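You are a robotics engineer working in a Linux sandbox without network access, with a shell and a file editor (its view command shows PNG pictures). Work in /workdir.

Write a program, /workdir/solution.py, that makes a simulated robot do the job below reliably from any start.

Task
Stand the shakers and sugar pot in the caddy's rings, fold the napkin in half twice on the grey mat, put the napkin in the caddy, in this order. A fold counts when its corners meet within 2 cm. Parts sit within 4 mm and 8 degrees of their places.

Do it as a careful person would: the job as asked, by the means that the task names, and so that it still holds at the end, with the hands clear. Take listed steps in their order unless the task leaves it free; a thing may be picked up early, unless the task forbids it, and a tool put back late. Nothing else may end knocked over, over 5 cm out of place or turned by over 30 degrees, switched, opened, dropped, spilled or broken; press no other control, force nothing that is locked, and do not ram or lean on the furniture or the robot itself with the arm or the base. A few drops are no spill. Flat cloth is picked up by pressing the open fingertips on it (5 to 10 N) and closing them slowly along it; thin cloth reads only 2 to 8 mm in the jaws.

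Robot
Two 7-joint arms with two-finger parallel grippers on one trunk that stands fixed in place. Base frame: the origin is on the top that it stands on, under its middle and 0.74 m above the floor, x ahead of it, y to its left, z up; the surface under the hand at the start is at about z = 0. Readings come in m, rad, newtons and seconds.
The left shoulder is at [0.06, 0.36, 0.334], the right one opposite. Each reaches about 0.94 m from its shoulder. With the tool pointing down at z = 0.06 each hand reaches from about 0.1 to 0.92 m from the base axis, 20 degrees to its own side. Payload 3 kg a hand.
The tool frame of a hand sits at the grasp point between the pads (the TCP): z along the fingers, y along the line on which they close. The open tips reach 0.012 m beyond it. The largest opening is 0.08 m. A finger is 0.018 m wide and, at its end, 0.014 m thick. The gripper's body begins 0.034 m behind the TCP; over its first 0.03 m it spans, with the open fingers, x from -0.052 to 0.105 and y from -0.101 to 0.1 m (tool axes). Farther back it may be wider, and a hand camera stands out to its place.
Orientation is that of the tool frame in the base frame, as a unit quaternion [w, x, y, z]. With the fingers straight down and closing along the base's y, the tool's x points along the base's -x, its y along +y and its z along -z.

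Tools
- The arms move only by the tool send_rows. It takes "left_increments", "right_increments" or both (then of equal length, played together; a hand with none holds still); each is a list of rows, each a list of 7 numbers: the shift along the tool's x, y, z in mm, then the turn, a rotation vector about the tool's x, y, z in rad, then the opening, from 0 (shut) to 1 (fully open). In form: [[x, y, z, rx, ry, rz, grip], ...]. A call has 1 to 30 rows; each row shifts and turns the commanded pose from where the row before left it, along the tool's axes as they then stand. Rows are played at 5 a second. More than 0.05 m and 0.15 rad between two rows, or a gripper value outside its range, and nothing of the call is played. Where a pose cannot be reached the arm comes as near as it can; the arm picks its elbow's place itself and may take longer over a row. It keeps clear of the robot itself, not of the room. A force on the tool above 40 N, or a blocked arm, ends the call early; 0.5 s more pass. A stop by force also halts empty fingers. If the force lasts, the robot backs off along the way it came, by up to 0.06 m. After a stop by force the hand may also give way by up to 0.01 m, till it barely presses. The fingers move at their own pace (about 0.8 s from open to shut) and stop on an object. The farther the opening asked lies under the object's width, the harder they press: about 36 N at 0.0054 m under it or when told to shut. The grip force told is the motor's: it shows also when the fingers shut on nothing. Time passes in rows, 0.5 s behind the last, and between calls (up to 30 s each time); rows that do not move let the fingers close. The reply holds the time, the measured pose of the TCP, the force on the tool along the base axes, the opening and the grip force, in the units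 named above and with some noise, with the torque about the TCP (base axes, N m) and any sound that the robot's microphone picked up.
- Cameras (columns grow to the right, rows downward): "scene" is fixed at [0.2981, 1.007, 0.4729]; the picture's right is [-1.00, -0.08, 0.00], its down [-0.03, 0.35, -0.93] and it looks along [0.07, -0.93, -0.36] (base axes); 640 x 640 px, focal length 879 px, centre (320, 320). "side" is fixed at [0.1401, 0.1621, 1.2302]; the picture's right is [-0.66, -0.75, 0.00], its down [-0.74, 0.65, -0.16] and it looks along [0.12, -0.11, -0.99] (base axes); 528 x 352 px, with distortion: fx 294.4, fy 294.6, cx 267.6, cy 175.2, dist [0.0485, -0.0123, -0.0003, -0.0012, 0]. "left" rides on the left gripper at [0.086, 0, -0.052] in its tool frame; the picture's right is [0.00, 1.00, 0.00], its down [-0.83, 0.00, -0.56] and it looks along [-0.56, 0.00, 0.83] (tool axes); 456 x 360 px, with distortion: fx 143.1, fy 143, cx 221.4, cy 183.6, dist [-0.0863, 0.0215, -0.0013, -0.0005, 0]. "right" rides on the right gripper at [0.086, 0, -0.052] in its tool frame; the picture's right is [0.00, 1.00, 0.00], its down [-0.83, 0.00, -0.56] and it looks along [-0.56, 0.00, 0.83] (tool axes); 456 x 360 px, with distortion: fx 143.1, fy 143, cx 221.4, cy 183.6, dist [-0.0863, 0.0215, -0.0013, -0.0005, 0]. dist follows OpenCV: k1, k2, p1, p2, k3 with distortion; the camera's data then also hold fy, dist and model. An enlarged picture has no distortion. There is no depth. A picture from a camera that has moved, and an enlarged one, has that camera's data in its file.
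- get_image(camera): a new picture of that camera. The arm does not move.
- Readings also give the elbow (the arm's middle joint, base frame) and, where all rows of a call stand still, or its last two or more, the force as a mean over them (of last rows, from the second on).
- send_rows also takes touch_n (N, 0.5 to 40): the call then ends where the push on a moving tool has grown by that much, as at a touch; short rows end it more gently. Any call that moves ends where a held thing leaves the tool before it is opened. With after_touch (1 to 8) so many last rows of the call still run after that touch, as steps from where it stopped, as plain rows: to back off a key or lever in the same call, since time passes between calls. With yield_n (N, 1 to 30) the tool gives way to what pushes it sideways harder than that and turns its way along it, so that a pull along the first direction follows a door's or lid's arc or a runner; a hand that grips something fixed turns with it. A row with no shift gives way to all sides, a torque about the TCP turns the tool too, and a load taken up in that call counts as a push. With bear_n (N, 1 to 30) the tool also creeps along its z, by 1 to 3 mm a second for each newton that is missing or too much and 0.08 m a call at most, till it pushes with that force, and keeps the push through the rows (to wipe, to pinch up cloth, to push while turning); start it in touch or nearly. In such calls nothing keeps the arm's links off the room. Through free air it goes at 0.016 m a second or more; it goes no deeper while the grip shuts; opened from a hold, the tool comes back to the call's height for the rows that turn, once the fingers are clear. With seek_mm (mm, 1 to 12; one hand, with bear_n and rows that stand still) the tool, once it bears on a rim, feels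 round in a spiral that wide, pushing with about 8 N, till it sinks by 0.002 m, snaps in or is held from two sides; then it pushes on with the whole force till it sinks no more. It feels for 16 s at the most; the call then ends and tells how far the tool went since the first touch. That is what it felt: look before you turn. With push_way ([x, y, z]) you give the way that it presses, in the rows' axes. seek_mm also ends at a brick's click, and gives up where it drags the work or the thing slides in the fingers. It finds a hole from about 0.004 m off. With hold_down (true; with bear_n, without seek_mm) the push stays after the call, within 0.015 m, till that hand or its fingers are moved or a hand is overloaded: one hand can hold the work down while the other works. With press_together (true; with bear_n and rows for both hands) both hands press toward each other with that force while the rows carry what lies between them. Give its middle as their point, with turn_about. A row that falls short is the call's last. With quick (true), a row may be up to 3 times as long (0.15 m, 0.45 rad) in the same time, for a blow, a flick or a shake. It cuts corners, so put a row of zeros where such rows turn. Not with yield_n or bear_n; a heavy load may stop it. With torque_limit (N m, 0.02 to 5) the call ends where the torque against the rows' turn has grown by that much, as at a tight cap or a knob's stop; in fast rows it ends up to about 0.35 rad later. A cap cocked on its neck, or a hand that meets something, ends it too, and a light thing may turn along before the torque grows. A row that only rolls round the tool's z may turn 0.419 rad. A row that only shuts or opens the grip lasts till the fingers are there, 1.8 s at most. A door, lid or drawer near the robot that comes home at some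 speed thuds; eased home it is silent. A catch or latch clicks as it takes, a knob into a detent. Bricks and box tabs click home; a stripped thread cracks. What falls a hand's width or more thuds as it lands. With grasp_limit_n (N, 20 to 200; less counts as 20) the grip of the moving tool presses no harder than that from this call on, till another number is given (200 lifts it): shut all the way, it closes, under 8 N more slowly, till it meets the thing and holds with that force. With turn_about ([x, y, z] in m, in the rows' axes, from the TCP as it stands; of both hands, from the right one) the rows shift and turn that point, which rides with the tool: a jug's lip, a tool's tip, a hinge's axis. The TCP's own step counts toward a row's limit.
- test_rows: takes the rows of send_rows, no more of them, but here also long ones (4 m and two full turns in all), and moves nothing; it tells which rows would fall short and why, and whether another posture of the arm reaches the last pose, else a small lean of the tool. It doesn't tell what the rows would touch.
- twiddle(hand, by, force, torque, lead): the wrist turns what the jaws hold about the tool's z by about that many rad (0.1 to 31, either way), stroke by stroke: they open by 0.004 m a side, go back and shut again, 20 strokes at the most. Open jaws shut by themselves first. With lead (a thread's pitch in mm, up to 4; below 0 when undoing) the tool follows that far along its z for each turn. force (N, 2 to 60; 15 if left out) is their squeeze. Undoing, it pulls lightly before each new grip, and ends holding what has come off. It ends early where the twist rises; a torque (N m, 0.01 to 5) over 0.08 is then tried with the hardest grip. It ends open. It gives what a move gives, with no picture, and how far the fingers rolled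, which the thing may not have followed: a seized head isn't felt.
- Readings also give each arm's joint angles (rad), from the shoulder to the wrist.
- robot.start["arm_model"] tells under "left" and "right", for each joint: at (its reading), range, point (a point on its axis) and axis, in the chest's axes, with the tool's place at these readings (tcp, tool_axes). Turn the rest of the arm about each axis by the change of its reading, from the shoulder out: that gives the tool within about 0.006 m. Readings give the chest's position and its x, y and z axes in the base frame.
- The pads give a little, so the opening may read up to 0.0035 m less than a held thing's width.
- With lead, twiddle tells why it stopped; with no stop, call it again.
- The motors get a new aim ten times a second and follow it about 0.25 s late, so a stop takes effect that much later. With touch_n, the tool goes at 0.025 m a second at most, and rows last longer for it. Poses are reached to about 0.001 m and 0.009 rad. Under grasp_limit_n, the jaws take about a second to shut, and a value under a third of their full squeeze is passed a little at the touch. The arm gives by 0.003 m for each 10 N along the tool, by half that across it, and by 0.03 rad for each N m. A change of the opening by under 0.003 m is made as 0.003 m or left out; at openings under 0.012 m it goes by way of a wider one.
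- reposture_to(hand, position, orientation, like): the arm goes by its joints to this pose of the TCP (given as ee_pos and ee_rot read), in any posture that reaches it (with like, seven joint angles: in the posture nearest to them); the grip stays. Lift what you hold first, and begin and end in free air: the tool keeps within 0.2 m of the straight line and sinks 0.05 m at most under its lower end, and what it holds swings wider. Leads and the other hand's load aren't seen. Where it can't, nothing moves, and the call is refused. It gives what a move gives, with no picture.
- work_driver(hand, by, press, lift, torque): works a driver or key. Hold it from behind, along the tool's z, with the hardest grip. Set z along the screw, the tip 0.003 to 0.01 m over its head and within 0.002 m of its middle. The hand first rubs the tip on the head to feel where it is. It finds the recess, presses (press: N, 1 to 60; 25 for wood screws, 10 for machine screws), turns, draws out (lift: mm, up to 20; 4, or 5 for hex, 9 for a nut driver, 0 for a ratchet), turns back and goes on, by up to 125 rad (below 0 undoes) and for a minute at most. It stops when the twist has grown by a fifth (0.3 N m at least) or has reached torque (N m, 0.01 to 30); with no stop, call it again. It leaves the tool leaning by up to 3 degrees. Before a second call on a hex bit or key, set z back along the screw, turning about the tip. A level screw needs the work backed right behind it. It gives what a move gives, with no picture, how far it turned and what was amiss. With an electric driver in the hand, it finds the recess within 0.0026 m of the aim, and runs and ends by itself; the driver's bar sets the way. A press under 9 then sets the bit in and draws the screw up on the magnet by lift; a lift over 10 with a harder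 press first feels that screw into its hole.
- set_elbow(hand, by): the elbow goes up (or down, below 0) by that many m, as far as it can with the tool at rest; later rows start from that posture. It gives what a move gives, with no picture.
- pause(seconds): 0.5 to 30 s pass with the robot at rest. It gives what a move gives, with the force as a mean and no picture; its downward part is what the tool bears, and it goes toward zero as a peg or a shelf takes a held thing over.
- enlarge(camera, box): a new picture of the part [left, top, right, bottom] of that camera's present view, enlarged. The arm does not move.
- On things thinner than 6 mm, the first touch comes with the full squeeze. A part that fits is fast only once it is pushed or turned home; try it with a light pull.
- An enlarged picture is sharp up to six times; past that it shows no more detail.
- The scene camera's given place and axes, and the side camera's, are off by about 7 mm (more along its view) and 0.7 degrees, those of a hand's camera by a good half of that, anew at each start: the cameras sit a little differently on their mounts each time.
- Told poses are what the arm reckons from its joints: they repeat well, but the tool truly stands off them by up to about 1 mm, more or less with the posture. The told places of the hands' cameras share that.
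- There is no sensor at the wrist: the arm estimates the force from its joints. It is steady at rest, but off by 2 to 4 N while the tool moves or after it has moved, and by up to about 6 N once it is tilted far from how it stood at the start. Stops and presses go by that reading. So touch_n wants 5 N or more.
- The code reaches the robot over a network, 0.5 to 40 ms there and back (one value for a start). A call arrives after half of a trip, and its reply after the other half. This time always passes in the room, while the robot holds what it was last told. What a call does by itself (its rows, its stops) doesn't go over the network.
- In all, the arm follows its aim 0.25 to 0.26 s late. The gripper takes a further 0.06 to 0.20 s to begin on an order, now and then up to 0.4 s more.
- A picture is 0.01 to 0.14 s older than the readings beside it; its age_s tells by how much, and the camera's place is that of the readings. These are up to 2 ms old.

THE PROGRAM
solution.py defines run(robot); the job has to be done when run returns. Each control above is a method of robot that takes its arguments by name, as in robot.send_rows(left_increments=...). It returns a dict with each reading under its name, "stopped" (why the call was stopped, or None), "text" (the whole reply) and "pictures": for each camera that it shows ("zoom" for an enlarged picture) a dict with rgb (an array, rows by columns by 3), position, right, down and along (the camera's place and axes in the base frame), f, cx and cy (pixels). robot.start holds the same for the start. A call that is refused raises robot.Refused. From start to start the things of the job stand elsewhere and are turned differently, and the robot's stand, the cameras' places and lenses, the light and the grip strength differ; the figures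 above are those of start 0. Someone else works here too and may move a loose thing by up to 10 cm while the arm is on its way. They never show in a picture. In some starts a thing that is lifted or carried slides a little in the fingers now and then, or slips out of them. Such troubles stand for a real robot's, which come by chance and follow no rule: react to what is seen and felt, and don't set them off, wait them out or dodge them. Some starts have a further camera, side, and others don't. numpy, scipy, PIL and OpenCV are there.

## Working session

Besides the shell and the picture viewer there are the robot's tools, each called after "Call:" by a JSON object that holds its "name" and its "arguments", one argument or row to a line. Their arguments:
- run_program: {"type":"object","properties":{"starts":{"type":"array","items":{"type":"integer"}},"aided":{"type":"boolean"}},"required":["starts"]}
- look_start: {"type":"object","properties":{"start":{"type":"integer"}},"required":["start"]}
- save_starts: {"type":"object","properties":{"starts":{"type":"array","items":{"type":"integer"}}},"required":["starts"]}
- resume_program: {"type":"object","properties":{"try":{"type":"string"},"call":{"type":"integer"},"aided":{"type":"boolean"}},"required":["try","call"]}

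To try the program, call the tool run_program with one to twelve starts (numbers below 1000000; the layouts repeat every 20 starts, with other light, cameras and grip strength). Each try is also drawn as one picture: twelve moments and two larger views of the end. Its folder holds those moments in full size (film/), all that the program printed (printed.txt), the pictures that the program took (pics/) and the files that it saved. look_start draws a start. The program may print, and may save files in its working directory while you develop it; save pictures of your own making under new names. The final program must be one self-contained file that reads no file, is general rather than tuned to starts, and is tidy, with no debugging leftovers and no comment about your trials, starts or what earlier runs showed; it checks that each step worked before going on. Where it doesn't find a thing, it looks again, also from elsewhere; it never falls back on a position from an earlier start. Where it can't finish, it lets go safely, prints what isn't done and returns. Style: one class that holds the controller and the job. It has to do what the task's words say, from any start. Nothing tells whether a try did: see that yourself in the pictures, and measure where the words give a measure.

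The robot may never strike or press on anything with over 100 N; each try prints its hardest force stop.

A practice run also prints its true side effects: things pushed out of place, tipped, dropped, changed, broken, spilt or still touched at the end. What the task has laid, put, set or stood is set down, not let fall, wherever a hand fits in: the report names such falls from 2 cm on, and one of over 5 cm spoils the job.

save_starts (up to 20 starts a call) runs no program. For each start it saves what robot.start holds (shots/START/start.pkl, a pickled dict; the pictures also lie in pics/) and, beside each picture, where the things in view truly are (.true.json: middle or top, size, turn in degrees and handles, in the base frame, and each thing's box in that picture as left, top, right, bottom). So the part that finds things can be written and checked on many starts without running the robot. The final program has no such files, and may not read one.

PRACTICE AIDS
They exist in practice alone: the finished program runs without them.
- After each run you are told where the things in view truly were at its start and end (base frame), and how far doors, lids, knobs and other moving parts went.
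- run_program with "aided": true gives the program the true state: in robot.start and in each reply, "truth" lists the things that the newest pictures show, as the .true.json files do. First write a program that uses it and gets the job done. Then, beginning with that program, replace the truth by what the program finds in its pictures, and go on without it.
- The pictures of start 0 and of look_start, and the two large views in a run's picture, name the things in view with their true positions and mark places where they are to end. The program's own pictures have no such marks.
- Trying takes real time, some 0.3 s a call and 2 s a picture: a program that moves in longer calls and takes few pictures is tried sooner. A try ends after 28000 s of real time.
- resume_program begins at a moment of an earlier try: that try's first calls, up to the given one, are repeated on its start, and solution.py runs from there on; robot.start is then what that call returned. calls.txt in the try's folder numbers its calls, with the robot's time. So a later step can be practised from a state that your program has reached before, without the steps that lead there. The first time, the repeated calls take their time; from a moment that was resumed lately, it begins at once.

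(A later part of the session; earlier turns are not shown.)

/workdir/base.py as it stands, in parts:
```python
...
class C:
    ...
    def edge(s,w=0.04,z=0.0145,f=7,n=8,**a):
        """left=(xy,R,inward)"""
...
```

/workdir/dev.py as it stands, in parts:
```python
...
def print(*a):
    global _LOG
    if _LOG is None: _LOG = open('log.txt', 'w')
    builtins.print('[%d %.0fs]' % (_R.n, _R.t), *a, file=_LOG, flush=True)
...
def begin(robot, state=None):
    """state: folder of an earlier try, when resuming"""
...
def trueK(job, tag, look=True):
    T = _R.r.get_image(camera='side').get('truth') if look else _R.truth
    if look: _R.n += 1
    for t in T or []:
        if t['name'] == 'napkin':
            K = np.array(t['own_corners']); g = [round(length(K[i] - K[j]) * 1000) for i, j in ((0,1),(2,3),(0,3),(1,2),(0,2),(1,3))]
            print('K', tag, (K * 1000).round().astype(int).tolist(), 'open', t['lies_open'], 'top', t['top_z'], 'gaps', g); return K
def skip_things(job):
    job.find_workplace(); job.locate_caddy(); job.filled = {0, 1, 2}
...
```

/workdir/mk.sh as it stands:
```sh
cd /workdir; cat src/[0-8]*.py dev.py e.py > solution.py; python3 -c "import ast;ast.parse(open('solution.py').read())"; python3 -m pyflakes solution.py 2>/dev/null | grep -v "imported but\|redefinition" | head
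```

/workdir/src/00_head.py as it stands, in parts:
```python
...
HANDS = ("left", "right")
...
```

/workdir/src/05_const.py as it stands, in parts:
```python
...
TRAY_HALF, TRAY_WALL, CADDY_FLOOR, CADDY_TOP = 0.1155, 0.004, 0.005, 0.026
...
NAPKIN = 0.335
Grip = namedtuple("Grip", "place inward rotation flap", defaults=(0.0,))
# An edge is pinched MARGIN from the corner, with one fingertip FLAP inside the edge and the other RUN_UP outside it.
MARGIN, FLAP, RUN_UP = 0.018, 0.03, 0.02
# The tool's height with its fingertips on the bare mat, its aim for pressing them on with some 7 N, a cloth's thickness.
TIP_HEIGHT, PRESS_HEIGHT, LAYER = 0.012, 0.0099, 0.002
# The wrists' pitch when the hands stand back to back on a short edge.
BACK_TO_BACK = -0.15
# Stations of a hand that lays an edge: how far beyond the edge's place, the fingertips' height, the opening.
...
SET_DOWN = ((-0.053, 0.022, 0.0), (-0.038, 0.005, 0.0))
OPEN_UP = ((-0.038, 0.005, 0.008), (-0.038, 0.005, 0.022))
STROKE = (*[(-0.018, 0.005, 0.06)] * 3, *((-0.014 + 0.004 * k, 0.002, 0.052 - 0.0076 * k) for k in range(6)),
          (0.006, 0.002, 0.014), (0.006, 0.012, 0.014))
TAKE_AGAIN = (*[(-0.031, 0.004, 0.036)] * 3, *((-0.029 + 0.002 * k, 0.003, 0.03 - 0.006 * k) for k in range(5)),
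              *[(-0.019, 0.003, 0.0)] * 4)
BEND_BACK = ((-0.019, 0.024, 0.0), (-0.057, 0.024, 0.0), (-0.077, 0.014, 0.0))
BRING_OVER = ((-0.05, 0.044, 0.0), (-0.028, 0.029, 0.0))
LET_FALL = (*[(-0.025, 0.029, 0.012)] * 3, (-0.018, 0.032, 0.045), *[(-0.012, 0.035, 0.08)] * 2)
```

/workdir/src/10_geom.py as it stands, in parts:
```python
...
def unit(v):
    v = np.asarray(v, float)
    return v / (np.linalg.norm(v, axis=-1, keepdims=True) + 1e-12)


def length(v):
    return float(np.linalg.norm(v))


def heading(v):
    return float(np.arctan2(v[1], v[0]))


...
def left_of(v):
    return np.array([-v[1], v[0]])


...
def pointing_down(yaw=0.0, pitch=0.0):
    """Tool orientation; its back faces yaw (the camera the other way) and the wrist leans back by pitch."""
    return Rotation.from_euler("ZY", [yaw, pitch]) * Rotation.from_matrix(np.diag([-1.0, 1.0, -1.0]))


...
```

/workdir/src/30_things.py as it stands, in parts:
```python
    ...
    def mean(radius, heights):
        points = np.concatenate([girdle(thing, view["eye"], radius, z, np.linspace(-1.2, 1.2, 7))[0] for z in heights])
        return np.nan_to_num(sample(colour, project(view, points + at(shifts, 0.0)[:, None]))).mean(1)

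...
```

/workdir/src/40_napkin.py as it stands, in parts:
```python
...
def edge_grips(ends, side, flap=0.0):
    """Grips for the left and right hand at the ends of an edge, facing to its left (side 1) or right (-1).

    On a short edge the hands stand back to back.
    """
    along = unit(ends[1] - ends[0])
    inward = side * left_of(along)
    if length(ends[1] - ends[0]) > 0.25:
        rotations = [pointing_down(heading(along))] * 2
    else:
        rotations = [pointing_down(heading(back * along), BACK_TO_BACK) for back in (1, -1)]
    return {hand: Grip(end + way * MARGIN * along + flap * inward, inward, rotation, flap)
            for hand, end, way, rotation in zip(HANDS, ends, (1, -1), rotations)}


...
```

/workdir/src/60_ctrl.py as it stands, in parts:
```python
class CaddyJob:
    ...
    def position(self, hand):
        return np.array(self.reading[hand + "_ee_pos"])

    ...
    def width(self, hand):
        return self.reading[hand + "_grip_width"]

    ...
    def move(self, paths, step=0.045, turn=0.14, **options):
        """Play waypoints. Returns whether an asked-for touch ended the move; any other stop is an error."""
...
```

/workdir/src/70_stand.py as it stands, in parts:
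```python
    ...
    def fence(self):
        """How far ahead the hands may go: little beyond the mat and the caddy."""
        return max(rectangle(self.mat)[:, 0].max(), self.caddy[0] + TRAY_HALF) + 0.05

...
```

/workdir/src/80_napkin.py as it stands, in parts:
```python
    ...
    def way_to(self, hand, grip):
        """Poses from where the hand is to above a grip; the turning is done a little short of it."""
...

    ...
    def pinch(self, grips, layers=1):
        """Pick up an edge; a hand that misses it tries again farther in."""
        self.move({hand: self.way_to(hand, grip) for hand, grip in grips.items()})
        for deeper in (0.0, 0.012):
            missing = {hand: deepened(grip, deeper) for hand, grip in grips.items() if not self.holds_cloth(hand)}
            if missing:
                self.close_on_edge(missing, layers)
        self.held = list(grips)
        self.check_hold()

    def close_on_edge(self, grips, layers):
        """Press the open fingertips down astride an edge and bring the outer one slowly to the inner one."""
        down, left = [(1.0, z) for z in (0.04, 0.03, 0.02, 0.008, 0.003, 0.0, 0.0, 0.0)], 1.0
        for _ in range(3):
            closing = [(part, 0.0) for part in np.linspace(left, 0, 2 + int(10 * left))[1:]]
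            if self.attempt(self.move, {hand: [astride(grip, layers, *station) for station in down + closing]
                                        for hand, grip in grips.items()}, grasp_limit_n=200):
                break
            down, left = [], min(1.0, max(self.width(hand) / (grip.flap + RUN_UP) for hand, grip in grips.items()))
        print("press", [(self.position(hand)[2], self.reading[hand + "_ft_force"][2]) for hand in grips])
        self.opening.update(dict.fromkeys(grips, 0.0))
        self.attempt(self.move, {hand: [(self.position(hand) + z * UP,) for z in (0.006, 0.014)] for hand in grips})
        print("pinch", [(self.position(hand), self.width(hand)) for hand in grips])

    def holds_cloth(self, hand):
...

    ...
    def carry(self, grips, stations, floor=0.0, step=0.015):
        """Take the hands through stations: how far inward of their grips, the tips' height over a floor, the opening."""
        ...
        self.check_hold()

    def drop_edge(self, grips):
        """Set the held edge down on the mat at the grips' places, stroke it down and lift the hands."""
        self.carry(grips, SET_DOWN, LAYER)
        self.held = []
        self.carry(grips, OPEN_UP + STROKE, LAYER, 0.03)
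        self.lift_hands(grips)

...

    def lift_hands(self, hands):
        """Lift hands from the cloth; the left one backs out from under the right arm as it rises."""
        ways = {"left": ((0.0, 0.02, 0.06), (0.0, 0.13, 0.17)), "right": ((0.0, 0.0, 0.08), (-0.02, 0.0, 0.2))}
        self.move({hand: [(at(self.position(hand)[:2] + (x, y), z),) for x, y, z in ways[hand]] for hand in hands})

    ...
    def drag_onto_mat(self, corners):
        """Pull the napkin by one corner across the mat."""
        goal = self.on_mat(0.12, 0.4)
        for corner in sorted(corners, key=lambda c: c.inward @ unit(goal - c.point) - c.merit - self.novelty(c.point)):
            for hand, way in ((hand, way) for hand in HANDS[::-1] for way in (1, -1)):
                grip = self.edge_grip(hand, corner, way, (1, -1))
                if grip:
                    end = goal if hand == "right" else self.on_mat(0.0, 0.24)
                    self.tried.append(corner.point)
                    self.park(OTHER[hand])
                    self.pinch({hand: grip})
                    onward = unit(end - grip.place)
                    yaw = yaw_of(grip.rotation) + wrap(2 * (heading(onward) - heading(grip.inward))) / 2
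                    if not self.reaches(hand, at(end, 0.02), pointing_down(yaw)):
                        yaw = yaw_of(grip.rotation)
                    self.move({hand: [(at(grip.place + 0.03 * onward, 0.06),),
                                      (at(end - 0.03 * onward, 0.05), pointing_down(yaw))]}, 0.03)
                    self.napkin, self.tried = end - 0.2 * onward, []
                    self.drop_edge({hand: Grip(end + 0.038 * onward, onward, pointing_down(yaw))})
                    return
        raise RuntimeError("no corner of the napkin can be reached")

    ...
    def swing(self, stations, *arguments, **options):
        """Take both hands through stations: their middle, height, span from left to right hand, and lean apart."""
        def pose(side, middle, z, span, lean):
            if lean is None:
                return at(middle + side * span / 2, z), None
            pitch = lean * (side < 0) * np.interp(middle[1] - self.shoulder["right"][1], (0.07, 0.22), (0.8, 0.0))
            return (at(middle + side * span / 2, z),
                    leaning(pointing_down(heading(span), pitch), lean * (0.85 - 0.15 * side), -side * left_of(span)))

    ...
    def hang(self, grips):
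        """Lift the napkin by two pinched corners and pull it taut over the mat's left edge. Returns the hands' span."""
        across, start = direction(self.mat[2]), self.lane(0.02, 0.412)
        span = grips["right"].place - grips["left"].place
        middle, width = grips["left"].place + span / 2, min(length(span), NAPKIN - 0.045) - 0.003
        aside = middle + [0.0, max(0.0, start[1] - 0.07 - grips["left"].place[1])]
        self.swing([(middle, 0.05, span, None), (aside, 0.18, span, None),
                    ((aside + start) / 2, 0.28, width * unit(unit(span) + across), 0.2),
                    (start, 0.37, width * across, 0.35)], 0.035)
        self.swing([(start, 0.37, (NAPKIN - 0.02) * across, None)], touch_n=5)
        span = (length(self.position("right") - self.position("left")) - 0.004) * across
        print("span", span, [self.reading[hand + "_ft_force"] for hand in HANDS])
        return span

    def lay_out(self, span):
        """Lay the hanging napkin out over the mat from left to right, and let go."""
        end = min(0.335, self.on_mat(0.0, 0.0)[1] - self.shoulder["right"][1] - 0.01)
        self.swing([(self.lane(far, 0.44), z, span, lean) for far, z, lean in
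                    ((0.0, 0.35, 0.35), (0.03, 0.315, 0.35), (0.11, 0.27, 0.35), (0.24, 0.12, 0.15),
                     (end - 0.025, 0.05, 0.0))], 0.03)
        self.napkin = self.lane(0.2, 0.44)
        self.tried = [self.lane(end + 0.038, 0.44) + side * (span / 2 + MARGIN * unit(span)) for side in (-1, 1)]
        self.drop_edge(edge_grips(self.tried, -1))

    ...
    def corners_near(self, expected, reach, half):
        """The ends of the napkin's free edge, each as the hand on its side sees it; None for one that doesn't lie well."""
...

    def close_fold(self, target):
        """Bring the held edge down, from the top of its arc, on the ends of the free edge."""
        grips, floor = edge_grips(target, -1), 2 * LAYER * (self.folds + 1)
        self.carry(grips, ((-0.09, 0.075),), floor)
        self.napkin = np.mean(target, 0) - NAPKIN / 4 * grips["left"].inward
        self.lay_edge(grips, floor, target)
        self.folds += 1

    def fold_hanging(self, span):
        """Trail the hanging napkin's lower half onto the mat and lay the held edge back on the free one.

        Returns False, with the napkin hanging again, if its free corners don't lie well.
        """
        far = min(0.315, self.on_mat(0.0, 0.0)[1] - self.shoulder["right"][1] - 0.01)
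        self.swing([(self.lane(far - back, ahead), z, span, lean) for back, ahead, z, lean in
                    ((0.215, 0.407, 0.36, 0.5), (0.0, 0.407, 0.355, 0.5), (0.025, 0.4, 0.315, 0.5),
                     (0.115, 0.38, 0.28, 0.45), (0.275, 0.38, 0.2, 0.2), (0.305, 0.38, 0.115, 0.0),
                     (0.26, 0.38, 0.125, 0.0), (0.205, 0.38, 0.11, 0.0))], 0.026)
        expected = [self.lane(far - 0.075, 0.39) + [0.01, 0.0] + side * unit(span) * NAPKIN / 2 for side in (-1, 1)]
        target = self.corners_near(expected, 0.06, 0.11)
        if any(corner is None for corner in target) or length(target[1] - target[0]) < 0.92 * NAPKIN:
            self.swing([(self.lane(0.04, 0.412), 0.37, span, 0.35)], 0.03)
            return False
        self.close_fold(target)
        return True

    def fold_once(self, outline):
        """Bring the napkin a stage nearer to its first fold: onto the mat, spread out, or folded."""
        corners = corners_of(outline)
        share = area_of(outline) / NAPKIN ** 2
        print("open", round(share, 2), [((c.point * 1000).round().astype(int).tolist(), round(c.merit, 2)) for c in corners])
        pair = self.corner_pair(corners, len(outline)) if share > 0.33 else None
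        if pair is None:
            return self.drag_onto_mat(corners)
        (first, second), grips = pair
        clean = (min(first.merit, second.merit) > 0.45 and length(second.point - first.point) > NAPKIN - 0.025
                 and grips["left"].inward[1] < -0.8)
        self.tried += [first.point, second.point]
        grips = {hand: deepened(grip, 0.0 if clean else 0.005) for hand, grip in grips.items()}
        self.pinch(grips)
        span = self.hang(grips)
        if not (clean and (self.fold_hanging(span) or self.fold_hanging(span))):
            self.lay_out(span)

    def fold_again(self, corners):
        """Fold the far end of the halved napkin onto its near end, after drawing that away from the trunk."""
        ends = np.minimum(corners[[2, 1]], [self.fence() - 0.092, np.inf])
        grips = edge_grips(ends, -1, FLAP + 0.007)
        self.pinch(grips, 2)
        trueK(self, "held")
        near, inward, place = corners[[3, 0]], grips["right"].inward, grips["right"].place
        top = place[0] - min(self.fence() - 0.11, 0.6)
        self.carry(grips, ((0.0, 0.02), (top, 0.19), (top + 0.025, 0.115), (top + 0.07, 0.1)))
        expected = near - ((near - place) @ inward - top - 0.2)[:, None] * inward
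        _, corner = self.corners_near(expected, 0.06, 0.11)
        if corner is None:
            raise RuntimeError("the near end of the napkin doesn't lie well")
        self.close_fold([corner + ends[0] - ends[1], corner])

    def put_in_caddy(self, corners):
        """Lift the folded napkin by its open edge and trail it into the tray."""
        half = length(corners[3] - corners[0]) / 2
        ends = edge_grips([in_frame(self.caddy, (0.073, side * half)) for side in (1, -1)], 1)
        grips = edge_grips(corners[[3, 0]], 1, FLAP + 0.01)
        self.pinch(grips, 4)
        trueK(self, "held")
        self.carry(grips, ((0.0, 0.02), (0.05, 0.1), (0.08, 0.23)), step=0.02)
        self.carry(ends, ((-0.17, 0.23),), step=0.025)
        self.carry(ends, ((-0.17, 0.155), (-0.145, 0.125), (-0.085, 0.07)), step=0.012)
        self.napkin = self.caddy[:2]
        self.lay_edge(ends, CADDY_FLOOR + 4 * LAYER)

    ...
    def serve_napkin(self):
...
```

View /workdir/v/m.png

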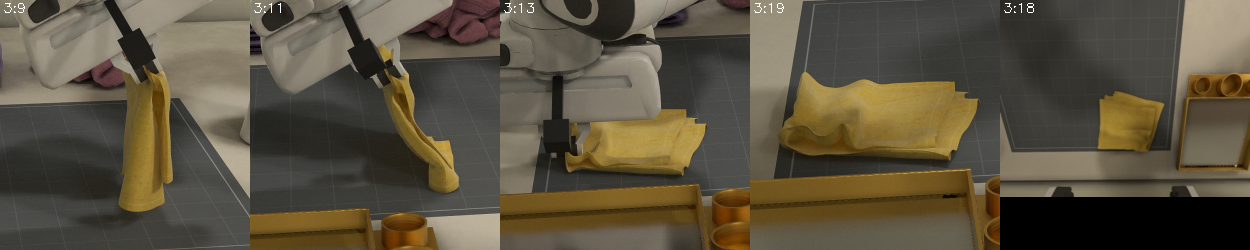

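```bash
cd /workdir
cat > f1.py <<'E'
# f1.py runs: fold-1 details, per end: look1 err, look2 err (vs true bottom at the time), bottom drift, top-target
import sys,glob,re,ast,numpy as np
K=lambda l:np.array(ast.literal_eval(re.search(r'(\[\[.*\]\]) open',l).group(1)))
for pre in sys.argv[1:]:
  for d in sorted(glob.glob(f'/workdir/runs/{pre}*')):
    L=open(d+'/log.txt').read().split('\n')
    e=[i for i,l in enumerate(L) if 'K seen1' in l]
    if not e: continue
    e=e[0]; b=max(i for i in range(e) if '] span' in L[i]); S=L[b:e+1]
    mids=[K(l) for l in S if 'K mid' in l][-2:]; fin=K(S[-1]); again=[K(l) for l in S if 'K again' in l]
    for k,h in enumerate(('left','right')):
        looks=[re.findall(r'array\(\[ *(-?\d+)\.?, *(-?\d+)\.?\]\)',l) for l in S if 'free '+h in l][-2:]
        idx=np.argsort(mids[0][:,0])[2*k:2*k+2]; bot,top=idx[np.argsort(mids[0][idx,2])]
        f=lambda v:'('+' '.join('%3d'%x for x in v)+')'
        out=[f(np.array(lk[0],int)-m[bot,:2])+'z%-2d'%m[bot,2] if lk else '   --none-- ' for lk,m in zip(looks,mids)]
        print(d[14:].ljust(12),h[0],*out,'drift',f(mids[-1][bot,:2]-mids[0][bot,:2]),f(fin[bot,:2]-mids[-1][bot,:2]),'again z%d'%again[0][top,2] if again else '','back z%d'%mids[-1][top,2],'top-bot',f(fin[top]-fin[bot]),'z',fin[top,2])
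E
python3 f1.py 059 062 063
```

```text
059_start2   l (  7  -8)z14 (  9 -13)z13 drift ( -1  -3) ( -1  -3) again z37 back z52 top-bot (  5 -26  -4) z 7
059_start2   r ( -2   2)z3  ( -2   4)z2  drift ( -1 -21) (  0  -1) again z23 back z34 top-bot (  4  11   7) z 10
062_start3   l (  3  -5)z3  (  4  -3)z3  drift ( -1  -2) (  0   1) again z16 back z27 top-bot (  5  -1   6) z 7
062_start3   r (  6  -8)z12 ( 14 -10)z12 drift (  0   2) (  0  -4) again z13 back z24 top-bot ( 13   2   2) z 9
062_start7   l (  4 -12)z11 (  9 -13)z11 drift (  0  -9) (  0  -2) again z16 back z27 top-bot (  8   3   0) z 8
062_start7   r (  4 -10)z14 ( 14 -12)z14 drift (  2   2) (  2  -4) again z14 back z26 top-bot (  4   1   1) z 9
063_start1   l ( -3   1)z1  ( -5   3)z1  drift ( -1  -9) (  0  -1) again z17 back z27 top-bot ( -4  16   6) z 7
063_start1   r (  0  -3)z10 (  2  -4)z10 drift (  1   2) (  0  -2) again z14 back z26 top-bot (  1   6   1) z 9
063_start2   l (  2  -5)z12 (  5  -6)z12 drift (  1  -4) ( -1  -1) again z17 back z27 top-bot (  5   4  -2) z 8
063_start2   r (  0  -2)z12 (  6  -4)z12 drift ( -2  -5) (  0  -1) again z37 back z48 top-bot ( -4  -5  15) z 25
063_start3   l (  2  -5)z10 (  6  -7)z10 drift ( -1  -5) (  0  -2) again z16 back z26 top-bot (  3   3   0) z 7
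063_start3   r (  3  -5)z12 (  9  -7)z12 drift (  2  -8) ( -1  -5) again z23 back z33 top-bot (  2  -2   7) z 13
063_start5   l (  4  -7)z13 (  6  -8)z13 drift (  0  -3) (  0  -3) again z16 back z27 top-bot ( -3   2   0) z 10
063_start5   r ( -1   1)z5  ( -2   2)z5  drift (  1  -6) (  0   0) again z16 back z27 top-bot ( -4  12  -1) z 3
063_start7   l ( -4   1)z1  ( -6   5)z1  drift (  0 -13) (  0   0) again z16 back z29 top-bot ( -2  20   9) z 10
063_start7   r ( -1  -6)z13 (  6  -7)z13 drift (  1   2) (  0  -3) again z15 back z25 top-bot (  2   2  -1) z 9
063_start9   l ( -1   0)z6  ( -2   1)z6  drift ( -2  -3) (  0   0) again z17 back z29 top-bot ( -1   9  -1) z 5
063_start9   r ( -2  -4)z12 (  5  -6)z12 drift ( -3 -13) (  2  -5) again z39 back z53 top-bot (  0 -10   3) z 13
```

```bash
cd /workdir && cat > f2.py <<'E'
# f2.py runs: true flap/margin of the fold-1 pinch, and corner height in the jaws when laid
import sys,glob,re,ast,numpy as np
K=lambda l:np.array(ast.literal_eval(re.search(r'(\[\[.*\]\]) open',l).group(1)))
for pre in sys.argv[1:]:
  for d in sorted(glob.glob(f'/workdir/runs/{pre}*')):
    L=open(d+'/log.txt').read().split('\n')
    e=[i for i,l in enumerate(L) if 'K seen1' in l]
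    if not e: continue
    e=e[0]; b=max(i for i in range(e) if 'K seen0' in L[i]); S=L[b:e+1]; K0=K(S[0])
    pl=[l for l in S if '] pinch' in l]; P=np.array([[float(x) for x in m.split(',')] for m in re.findall(r'array\(\[(.*?)\]\)',pl[0])])*1000
    ag=[K(l) for l in S if 'K again' in l]; laid=[K(l) for l in S if 'K laid' in l]
    idx=[np.argmin(np.linalg.norm(K0[:,:2]-p[:2],axis=1)) for p in P]; a=(K0[idx[1]]-K0[idx[0]])[:2]; n=np.linalg.norm(a); a=a/n
    print(d[14:].ljust(12),len(pl),'side %d'%n,*['| flap %2d margin %2d z0 %2d laid %2d again %2d'%((p-K0[i])[:2]@[a[1],-a[0]],abs((p-K0[i])[:2]@a),K0[i,2],laid[0][i,2] if laid else 0,ag[0][i,2] if ag else 0) for p,i in zip(P,idx)])
E
python3 f2.py 050 058 059 062 063
```

```text
050_start16  1 side 341 | flap 29 margin 20 z0  1 laid  8 again  0 | flap 33 margin 22 z0  1 laid 10 again  0
050_start2   1 side 338 | flap 31 margin 20 z0  1 laid 10 again  0 | flap 29 margin 20 z0  1 laid  8 again  0
050_start5   1 side 342 | flap 30 margin 21 z0  1 laid  8 again  0 | flap 30 margin 22 z0  1 laid  9 again  0
050_start7   1 side 340 | flap 31 margin 18 z0  1 laid  8 again  0 | flap 31 margin 24 z0  1 laid  9 again  0
058_start13  1 side 342 | flap 27 margin 18 z0  1 laid 10 again 15 | flap 30 margin 22 z0  1 laid  9 again 16
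058_start16  1 side 341 | flap 30 margin 20 z0  1 laid  9 again 18 | flap 30 margin 20 z0  1 laid 10 again 15
059_start2   1 side 318 | flap 25 margin 26 z0  1 laid  8 again 37 | flap 13 margin 33 z0  1 laid 10 again 23
062_start3   1 side 340 | flap 29 margin 21 z0  1 laid  7 again 16 | flap 31 margin 19 z0  1 laid  9 again 13
062_start7   1 side 330 | flap 32 margin 16 z0  1 laid  8 again 16 | flap 31 margin 16 z0  5 laid 11 again 14
063_start1   1 side 326 | flap 32 margin 17 z0  1 laid  8 again 17 | flap 31 margin 12 z0  7 laid 12 again 14
063_start2   1 side 326 | flap 31 margin 16 z0  1 laid  9 again 17 | flap 32 margin 16 z0  1 laid 11 again 37
063_start3   1 side 329 | flap 31 margin 19 z0  1 laid  8 again 16 | flap 29 margin 18 z0  2 laid  8 again 23
063_start5   1 side 339 | flap 32 margin 22 z0  1 laid  7 again 16 | flap 34 margin 15 z0  1 laid 10 again 16
063_start7   1 side 331 | flap 32 margin 16 z0  1 laid  8 again 16 | flap 32 margin 17 z0  1 laid  7 again 15
063_start9   1 side 324 | flap 31 margin 16 z0  1 laid  7 again 17 | flap 30 margin 16 z0  9 laid 21 again 39
```

```bash
cd /workdir && cp src/80_napkin.py /tmp/80_v3.py && python3 - <<'E'
def rep(a,b):
    global s
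    assert s.count(a)==1,(s.count(a),a); s=s.replace(a,b)
p='src/05_const.py'; s=open(p).read()
rep('MARGIN, FLAP, RUN_UP = 0.018, 0.03, 0.02','MARGIN, FLAP, RUN_UP = 0.018, 0.028, 0.021')
rep('''# The wrists' pitch when the hands stand back to back on a short edge.
BACK_TO_BACK = -0.15''','''# On a short edge the hands stand back to back: their wrists' pitch, and the margins at the fold and at the open corner.
BACK_TO_BACK, SHORT_MARGINS = -0.18, (0.015, 0.027)''')
rep('''BRING_OVER = ((-0.05, 0.044, 0.0), (-0.028, 0.029, 0.0))
LET_FALL = (*[(-0.025, 0.029, 0.012)] * 3, (-0.018, 0.032, 0.045), *[(-0.012, 0.035, 0.08)] * 2)''','''BRING_OVER = ((-0.045, 0.044, 0.0), (-0.023, 0.029, 0.0))
LET_FALL = (*[(-0.02, 0.029, 0.012)] * 3, (-0.013, 0.032, 0.045), *[(-0.007, 0.035, 0.08)] * 2)''')
open(p,'w').write(s)
p='src/40_napkin.py'; s=open(p).read()
rep('''        rotations = [pointing_down(heading(along))] * 2
''','''        margins, rotations = [MARGIN] * 2, [pointing_down(heading(along))] * 2
''')
rep('''        rotations = [pointing_down(heading(back * along), BACK_TO_BACK) for back in (1, -1)]
    return {hand: Grip(end + way * MARGIN * along + flap * inward, inward, rotation, flap)
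            for hand, end, way, rotation in zip(HANDS, ends, (1, -1), rotations)}''','''        margins, rotations = SHORT_MARGINS, [pointing_down(heading(back * along), BACK_TO_BACK) for back in (1, -1)]
    return {hand: Grip(end + way * margin * along + flap * inward, inward, rotation, flap)
            for hand, end, way, margin, rotation in zip(HANDS, ends, (1, -1), margins, rotations)}''')
open(p,'w').write(s)
p='src/80_napkin.py'; s=open(p).read()
rep('''        self.move({hand: self.way_to(hand, grip) for hand, grip in grips.items()})
        for deeper''','''        self.move({hand: self.way_to(hand, grip) for hand, grip in grips.items()})
        for hand in grips:
            self.bend_wrist(hand)
        for deeper''')
rep('''    def close_on_edge(''','''    def bend_wrist(self, hand):
        """Swing the elbow out if the wrist is nearly straight: like that the arm can't tell how hard it presses."""
        if abs(self.reading[hand + "_joint angles"][5]) < 0.33:
            self.reading = self.robot.set_elbow(hand=hand, by=-0.05)

    def close_on_edge(''')
rep('''        print("press", [(self.position(hand)[2], self.reading[hand + "_ft_force"][2]) for hand in grips])''',
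'''        print("press", [(self.position(hand)[2], self.reading[hand + "_ft_force"][2], self.reading[hand + "_joint angles"][5]) for hand in grips])''')
i=s.index('    def drop_edge'); j=s.index('    def lift_hands')
s=s[:i]+'''    def drop_edge(self, grips, floor, release=OPEN_UP + STROKE):
        """Set the held edge down at the grips' places, floor high, let it go and lift the hands."""
        self.carry(grips, SET_DOWN, floor)
        trueK(self, "laid")
        self.held = []
        self.carry(grips, release, floor, 0.03)
        self.lift_hands(grips)

    def lay_edge(self, target, floor):
        """Lay the held edge flat on the ends of the free one, which are looked at again, and lift the hands."""
        grips = edge_grips(target, -1)
        self.carry(grips, ((-0.09, 0.075),) + SET_DOWN, floor)
        trueK(self, "laid")
        self.held = []
        self.carry(grips, OPEN_UP + TAKE_AGAIN, floor, 0.02)
        print("again", [self.width(hand) for hand in grips])
        trueK(self, "again")
        self.held = [hand for hand in grips if self.holds_cloth(hand)]
        self.carry(grips, BEND_BACK, floor)
        seen, inward = self.corners_near(target, 0.022, 0.06), grips["left"].inward
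        grips = edge_grips([old if new is None else old + (new - old) @ inward * inward
                            for old, new in zip(target, seen)], -1)
        self.carry(grips, BRING_OVER, floor)
        self.held = []
        self.carry(grips, LET_FALL, floor)
        self.lift_hands(grips)

'''+s[j:]
rep('pointing_down(yaw))})\n                    return','pointing_down(yaw))}, LAYER)\n                    return')
rep('self.drop_edge(edge_grips(self.tried, -1))','self.drop_edge(edge_grips(self.tried, -1), LAYER)')
i=s.index('    def close_fold'); j=s.index('    def fold_hanging')
s=s[:i]+s[j:]
rep('''        self.close_fold(target)
''','''        self.napkin = np.mean(target, 0) + NAPKIN / 4 * left_of(unit(span))
        self.lay_edge(target, 2 * LAYER)
        self.folds = 1
''')
rep('''        self.close_fold([corner + ends[0] - ends[1], corner])
''','''        self.napkin = corner + (ends[0] - ends[1]) / 2 - NAPKIN / 4 * inward
        grips = edge_grips([corner + ends[0] - ends[1], corner], -1, 0.012)
        self.carry(grips, ((-0.1, 0.075),), 4 * LAYER)
        self.drop_edge(grips, 4 * LAYER)
        self.folds = 2
''')
rep('FLAP + 0.007','FLAP + 0.004')
rep('self.fence() - 0.092','self.fence() - 0.095')
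rep('FLAP + 0.01)','FLAP + 0.006)')
rep('''        self.lay_edge(ends, CADDY_FLOOR + 4 * LAYER)''','''        self.drop_edge(ends, CADDY_FLOOR + 4 * LAYER, OPEN_UP + ((-0.028, 0.01, 0.05), (-0.028, 0.03, 0.05)))''')
rep('(0.073, side * half)','(0.085, side * half)')
rep('((-0.17, 0.23),)','((-0.18, 0.23),)')
rep('((-0.17, 0.155), (-0.145, 0.125), (-0.085, 0.07))','((-0.18, 0.155), (-0.155, 0.125), (-0.09, 0.07))')
rep('''            pitch = lean * (side < 0) * np.interp(middle[1] - self.shoulder["right"][1], (0.07, 0.22), (0.8, 0.0))
''','''            pitch = lean * (side < 0) * np.interp(middle[1] - self.shoulder["right"][1], (0.07, 0.22), (0.8, 0.0))
            pitch += side * np.interp(length(span), (0.21, 0.29), (0.22, 0.0))
''')
rep('''        self.swing([(middle, 0.05, span, None), (aside, 0.18, span, None),
                    ((aside + start) / 2, 0.28, width * unit(unit(span) + across), 0.2),
                    (start, 0.37, width * across, 0.35)], 0.035)''','''        self.swing([(middle, 0.05, span, None), (aside, 0.17, span, 0.15),
                    ((aside + start) / 2, 0.28, width * unit(unit(span) + across), 0.4),
                    (start, 0.37, width * across, 0.4)], 0.035)''')
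rep('0.0 if clean else 0.005','0.0 if clean else 0.007')
open(p,'w').write(s)
E
cp e.py /tmp/e_W.py; cat > e.py <<'E'
@guarded
def run(robot):
    job=begin(robot); skip_things(job); job.serve_napkin()
E
sh mk.sh
```

```text
(no output)
```

Call:
{"name": "run_program", "arguments": {
  "starts": [1,2,5,7,13,16,3,9],
  "aided": true
}}

```text
start 1: the program ran to its end; ended at 82 s after 39 calls; force stops 0; side effects: spring napkin is still touched; picture: runs/069_start1/film.png
truly, at the start (base frame, m): shaker middle [0.232, 0.28, 0.037], turned 112.0 degrees; shaker middle [0.421, 0.312, 0.037], turned 122.0 degrees; sugar pot middle [0.34, 0.346, 0.037], turned 117.0 degrees; napkin middle [0.276, 0.108, 0.014], its own corners [[0.219, 0.187, 0.001], [0.19, 0.031, 0.001], [0.351, 0.022, 0.001], [0.353, 0.205, 0.001]], 30% lying open; grey mat top [0.4, -0.285, 0.0], turned 90.0 degrees; caddy top [0.575, 0.125, 0.005], turned 90.0 degrees; caddy middle [0.544, 0.125, 0.013], turned 90.0 degrees
truly, at the end (base frame, m): shaker middle [0.232, 0.28, 0.037], turned 112.0 degrees; shaker middle [0.421, 0.312, 0.037], turned 122.0 degrees; sugar pot middle [0.34, 0.346, 0.037], turned 117.0 degrees; napkin middle [0.483, -0.239, 0.006], its own corners [[0.331, -0.347, 0.009], [0.34, -0.079, 0.001], [0.639, -0.111, 0.001], [0.517, -0.348, 0.007]], 65% lying open; grey mat top [0.4, -0.285, 0.0], turned 90.0 degrees; caddy top [0.575, 0.125, 0.005], turned 90.0 degrees; folded purple t-shirt middle [0.55, -0.696, 0.01], turned -91.0 degrees; folded purple t-shirt middle [0.541, -0.694, 0.052], turned -90.0 degrees; folded purple t-shirt middle [0.547, -0.7, 0.031], turned -89.0 degrees; pink t-shirt middle [0.287, -0.716, 0.033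], its own corners (two of the hem, then the upper outer ends) [[0.271, -0.763, 0.001], [0.274, -0.698, 0.001], [0.27, -0.63, 0.001], [0.326, -0.78, 0.001]], the middle of its top edge [0.284, -0.672, 0.04], 18% lying open
EXC RuntimeError: an arm fell short of its aim

start 2: the program ran to its end; ended at 213 s after 102 calls; force stops 3, the hardest at 40 N; side effects: none; picture: runs/069_start2/film.png
truly, at the start (base frame, m): shaker middle [0.093, 0.122, 0.037], turned 121.0 degrees; shaker middle [0.362, 0.236, 0.037], turned 91.0 degrees; sugar pot middle [0.284, 0.255, 0.037], turned 125.0 degrees; napkin middle [0.276, 0.108, 0.014], its own corners [[0.219, 0.187, 0.001], [0.19, 0.031, 0.001], [0.351, 0.022, 0.001], [0.353, 0.205, 0.001]], 30% lying open; grey mat top [0.4, -0.285, 0.0], turned 90.0 degrees; caddy top [0.575, 0.125, 0.005], turned 90.0 degrees; caddy middle [0.544, 0.125, 0.013], turned 90.0 degrees
truly, at the end (base frame, m): shaker middle [0.093, 0.122, 0.037], turned 121.0 degrees; shaker middle [0.362, 0.236, 0.037], turned 91.0 degrees; sugar pot middle [0.284, 0.255, 0.037], turned 125.0 degrees; napkin middle [0.572, 0.121, 0.011], its own corners [[0.649, 0.044, 0.009], [0.65, 0.064, 0.008], [0.651, 0.047, 0.007], [0.645, 0.02, 0.019]], 28% lying open; grey mat top [0.4, -0.285, 0.0], turned 90.0 degrees; caddy top [0.575, 0.125, 0.005], turned 90.0 degrees; caddy middle [0.544, 0.125, 0.013], turned 90.0 degrees

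start 5: the program ran to its end; ended at 215 s after 103 calls; force stops 2, the hardest at 46 N; side effects: none; picture: runs/069_start5/film.png
truly, at the start (base frame, m): shaker middle [0.239, 0.242, 0.037], turned 112.0 degrees; shaker middle [0.349, 0.246, 0.037], turned 105.0 degrees; sugar pot middle [0.331, 0.344, 0.037], turned 70.0 degrees; napkin middle [0.276, 0.108, 0.014], its own corners [[0.219, 0.187, 0.001], [0.19, 0.031, 0.001], [0.351, 0.022, 0.001], [0.353, 0.205, 0.001]], 30% lying open; grey mat top [0.4, -0.285, 0.0], turned 90.0 degrees; caddy top [0.575, 0.125, 0.005], turned 90.0 degrees; caddy middle [0.544, 0.125, 0.013], turned 90.0 degrees
truly, at the end (base frame, m): shaker middle [0.239, 0.242, 0.037], turned 112.0 degrees; shaker middle [0.349, 0.246, 0.037], turned 105.0 degrees; sugar pot middle [0.331, 0.344, 0.037], turned 70.0 degrees; napkin middle [0.513, 0.112, 0.016], its own corners [[0.422, -0.015, 0.011], [0.416, -0.006, 0.022], [0.638, 0.044, 0.02], [0.664, 0.063, 0.006]], 45% lying open; grey mat top [0.4, -0.285, 0.0], turned 90.0 degrees; caddy top [0.575, 0.125, 0.005], turned 90.0 degrees; caddy middle [0.544, 0.125, 0.013], turned 90.0 degrees

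start 7: the program ran to its end; ended at 263 s after 118 calls; force stops 3, the hardest at 44 N; side effects: none; picture: runs/069_start7/film.png
truly, at the start (base frame, m): shaker middle [0.125, 0.198, 0.037], turned 65.0 degrees; shaker middle [0.417, 0.291, 0.037], turned 123.0 degrees; sugar pot middle [0.284, 0.267, 0.037], turned 100.0 degrees; napkin middle [0.276, 0.108, 0.014], its own corners [[0.219, 0.187, 0.001], [0.19, 0.031, 0.001], [0.351, 0.022, 0.001], [0.353, 0.205, 0.001]], 30% lying open; grey mat top [0.4, -0.285, 0.0], turned 90.0 degrees; caddy top [0.575, 0.125, 0.005], turned 90.0 degrees; caddy middle [0.544, 0.125, 0.013], turned 90.0 degrees
truly, at the end (base frame, m): shaker middle [0.125, 0.198, 0.037], turned 65.0 degrees; shaker middle [0.417, 0.291, 0.037], turned 123.0 degrees; sugar pot middle [0.284, 0.267, 0.037], turned 100.0 degrees; napkin middle [0.548, 0.112, 0.017], its own corners [[0.635, 0.049, 0.019], [0.463, 0.009, 0.044], [0.649, 0.047, 0.006], [0.659, 0.05, 0.006]], 30% lying open; grey mat top [0.4, -0.285, 0.0], turned 90.0 degrees; caddy top [0.575, 0.125, 0.005], turned 90.0 degrees; caddy middle [0.544, 0.125, 0.013], turned 90.0 degrees

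start 13: the program ran to its end; ended at 166 s after 80 calls; force stops 0; side effects: spring napkin is still touched; picture: runs/069_start13/film.png
truly, at the start (base frame, m): shaker middle [0.132, 0.218, 0.037], turned 95.0 degrees; shaker middle [0.311, 0.205, 0.037], turned 75.0 degrees; sugar pot middle [0.24, 0.234, 0.037], turned 127.0 degrees; napkin middle [0.226, 0.058, 0.014], its own corners [[0.169, 0.137, 0.001], [0.14, -0.019, 0.001], [0.301, -0.028, 0.001], [0.303, 0.155, 0.001]], 30% lying open; grey mat top [0.35, -0.335, 0.0], turned 90.0 degrees; caddy top [0.525, 0.075, 0.005], turned 90.0 degrees; caddy middle [0.494, 0.075, 0.013], turned 90.0 degrees
truly, at the end (base frame, m): shaker middle [0.132, 0.218, 0.037], turned 95.0 degrees; shaker middle [0.311, 0.205, 0.037], turned 75.0 degrees; sugar pot middle [0.24, 0.234, 0.037], turned 127.0 degrees; napkin middle [0.358, -0.288, 0.196], its own corners [[0.155, -0.329, 0.117], [0.264, -0.334, 0.225], [0.567, -0.275, 0.288], [0.456, -0.274, 0.008]], 15% lying open; grey mat top [0.35, -0.335, 0.0], turned 90.0 degrees; caddy top [0.525, 0.075, 0.005], turned 90.0 degrees
EXC RuntimeError: an arm fell short of its aim

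start 16: the program ran to its end; ended at 177 s after 86 calls; force stops 0; side effects: none; picture: runs/069_start16/film.png
truly, at the start (base frame, m): shaker middle [0.283, 0.231, 0.037], turned 97.0 degrees; shaker middle [0.336, 0.282, 0.037], turned 86.0 degrees; sugar pot middle [0.38, 0.358, 0.037], turned 58.0 degrees; napkin middle [0.276, 0.108, 0.014], its own corners [[0.219, 0.187, 0.001], [0.19, 0.031, 0.001], [0.351, 0.022, 0.001], [0.353, 0.205, 0.001]], 30% lying open; grey mat top [0.4, -0.285, 0.0], turned 90.0 degrees; caddy top [0.575, 0.125, 0.005], turned 90.0 degrees; caddy middle [0.544, 0.125, 0.013], turned 90.0 degrees
truly, at the end (base frame, m): shaker middle [0.283, 0.231, 0.037], turned 97.0 degrees; shaker middle [0.336, 0.282, 0.037], turned 86.0 degrees; sugar pot middle [0.38, 0.358, 0.037], turned 58.0 degrees; napkin middle [0.479, -0.166, 0.006], its own corners [[0.385, -0.266, 0.006], [0.385, -0.256, 0.006], [0.397, -0.259, 0.013], [0.562, -0.09, 0.027]], 29% lying open; grey mat top [0.4, -0.285, 0.0], turned 90.0 degrees; caddy top [0.575, 0.125, 0.005], turned 90.0 degrees; caddy middle [0.544, 0.125, 0.013], turned 90.0 degrees
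EXC RuntimeError: bad fold

start 3: the program ran to its end; ended at 257 s after 116 calls; force stops 1, the hardest at 40 N; side effects: none; picture: runs/069_start3/film.png
truly, at the start (base frame, m): shaker middle [0.132, 0.166, 0.037], turned 78.0 degrees; shaker middle [0.346, 0.255, 0.037], turned 122.0 degrees; sugar pot middle [0.369, 0.358, 0.037], turned 122.0 degrees; napkin middle [0.276, 0.108, 0.014], its own corners [[0.219, 0.187, 0.001], [0.19, 0.031, 0.001], [0.351, 0.022, 0.001], [0.353, 0.205, 0.001]], 30% lying open; grey mat top [0.4, -0.285, 0.0], turned 90.0 degrees; caddy top [0.575, 0.125, 0.005], turned 90.0 degrees; caddy middle [0.544, 0.125, 0.013], turned 90.0 degrees
truly, at the end (base frame, m): shaker middle [0.132, 0.166, 0.037], turned 78.0 degrees; shaker middle [0.346, 0.255, 0.037], turned 122.0 degrees; sugar pot middle [0.369, 0.358, 0.037], turned 122.0 degrees; napkin middle [0.552, 0.102, 0.02], its own corners [[0.655, 0.049, 0.026], [0.636, 0.051, 0.019], [0.628, 0.046, 0.013], [0.535, -0.023, 0.019]], 28% lying open; grey mat top [0.4, -0.285, 0.0], turned 90.0 degrees; caddy top [0.575, 0.125, 0.005], turned 90.0 degrees; caddy middle [0.544, 0.125, 0.013], turned 90.0 degrees
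EXC RuntimeError: bad fold

start 9: the program ran to its end; ended at 248 s after 114 calls; force stops 0; side effects: none; picture: runs/069_start9/film.png
truly, at the start (base frame, m): shaker middle [0.17, 0.244, 0.037], turned 77.0 degrees; shaker middle [0.234, 0.257, 0.037], turned 87.0 degrees; sugar pot middle [0.266, 0.326, 0.037], turned 115.0 degrees; napkin middle [0.276, 0.108, 0.014], its own corners [[0.219, 0.187, 0.001], [0.19, 0.031, 0.001], [0.351, 0.022, 0.001], [0.353, 0.205, 0.001]], 30% lying open; grey mat top [0.4, -0.285, 0.0], turned 90.0 degrees; caddy top [0.575, 0.125, 0.005], turned 90.0 degrees; caddy middle [0.544, 0.125, 0.013], turned 90.0 degrees
truly, at the end (base frame, m): shaker middle [0.17, 0.244, 0.037], turned 77.0 degrees; shaker middle [0.234, 0.257, 0.037], turned 87.0 degrees; sugar pot middle [0.266, 0.326, 0.037], turned 115.0 degrees; napkin middle [0.484, -0.166, 0.006], its own corners [[0.397, -0.27, 0.008], [0.397, -0.264, 0.006], [0.382, -0.239, 0.013], [0.578, -0.073, 0.001]], 31% lying open; grey mat top [0.4, -0.285, 0.0], turned 90.0 degrees; caddy top [0.575, 0.125, 0.005], turned 90.0 degrees
EXC RuntimeError: bad fold
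```

```bash
cd /workdir && python3 ks.py 069 | cut -c1-200; python3 f1.py 069
```

```text
069_start1   n2 [39 82s]  an arm fell short of its aim
069_start2   n3 (  0  20  3) ( -4 -17  9) |(  5  21  3)( 31 -15  6)( 16   4 14) 44/44 |(  1  20 -1)( -4 -24 10)(  2   3 -2) 44/45 [87 184s]  stopped in row 12 (right hand): the force on the tool passe
069_start3   n4 ( -1   3  4) (  0 -16  0) |( -1  -1 -1)( -3  -2  8)( 95 143 22) 175/175 |( -8  -5 -6)( 19  -2  7)(-101 -74  0) 139/140 [102 223s]  stopped in row 15 (right hand): the force on the tool
069_start5   n3 ( -3   4  1) ( -3 -11 13) |( -4   7  3)( -1  -2  0)(  3   6 16)  9/18 |( -6   9 11)(216  59  9)(242  78 -5) 257/257 [89 188s]  stopped in row 12 (right hand): the force on the tool pas
069_start7   n4 ( -2   1  2) ( -6   5  1) |(-14   3  3)( -4   5 13)( 21   7 23) 35/40 |(172  40-25)(196  41-38)(186  38-38) 200/203 [103 231s]  stopped in row 16 (right hand): the force on the tool pa
069_start9   n5 ( -3  -4  1) ( -6 -15 11) |(  0  -6  2)(-15  25  7)(181 191 -5) 267/267 [114 248s]  bad fold
069_start13  n5 [80 166s]  an arm fell short of its aim
069_start16  n3 ( -1  -9  2) (  1  -5  6) |(  0 -10  0)( 12  -3  7)(177 166 21) 249/250 [86 177s]  bad fold
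069_start16  l (  0  -1)z8  (  1  -3)z8  drift (  1 -12) ( -2  -5) again z16 back z27 top-bot (  1   9  -2) z 6
069_start16  r ( -1  -6)z12 (  6  -7)z12 drift (  1   4) ( -1  -4) again z13 back z23 top-bot (  1  -5   6) z 12
069_start2   l ( -2   3)z1  ( -7   9)z1  drift (  1 -14) ( -1  -3) again z19 back z28 top-bot (  0  20   3) z 4
069_start2   r (  2  -3)z12 (  5  -4)z12 drift (  2   3) (  0   0) again z2 back z3 top-bot (  4  17  -9) z 3
069_start3   l (  1  -3)z6  (  2  -3)z6  drift ( -6 -10) ( -1  -1) again z15 back z26 top-bot ( -1   3   4) z 5
069_start3   r (  2 -11)z18 ( 12 -12)z16 drift ( -4 -17) (  2 -21) again z26 back z38 top-bot (  0 -16   0) z 5
069_start5   l (  2  -5)z13 (  3  -7)z13 drift (  0 -11) (  0  -3) again z19 back z29 top-bot ( -3   4   1) z 13
069_start5   r (  7 -12)z26 (  8  -5)z13 drift (  9 -20) (  2  -3) again z28 back z39 top-bot ( -3 -11  13) z 14
069_start7   l (  0  -6)z12 (  2  -7)z12 drift (  0  -2) (  0  -2) again z14 back z25 top-bot ( -2   1   2) z 11
069_start7   r ( -3   0)z5  ( -4   0)z5  drift (  1  -5) (  1   0) again z16 back z27 top-bot ( -6   5   1) z 5
069_start9   l (  0  -4)z11 (  2  -4)z10 drift ( -4  -6) (  0  -2) again z15 back z25 top-bot (  3   4  -1) z 6
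069_start9   r (  2   0)z13 (  0   0)z9  drift ( -4 -16) (  2  -4) again z42 back z53 top-bot ( -6 -15  11) z 14
```

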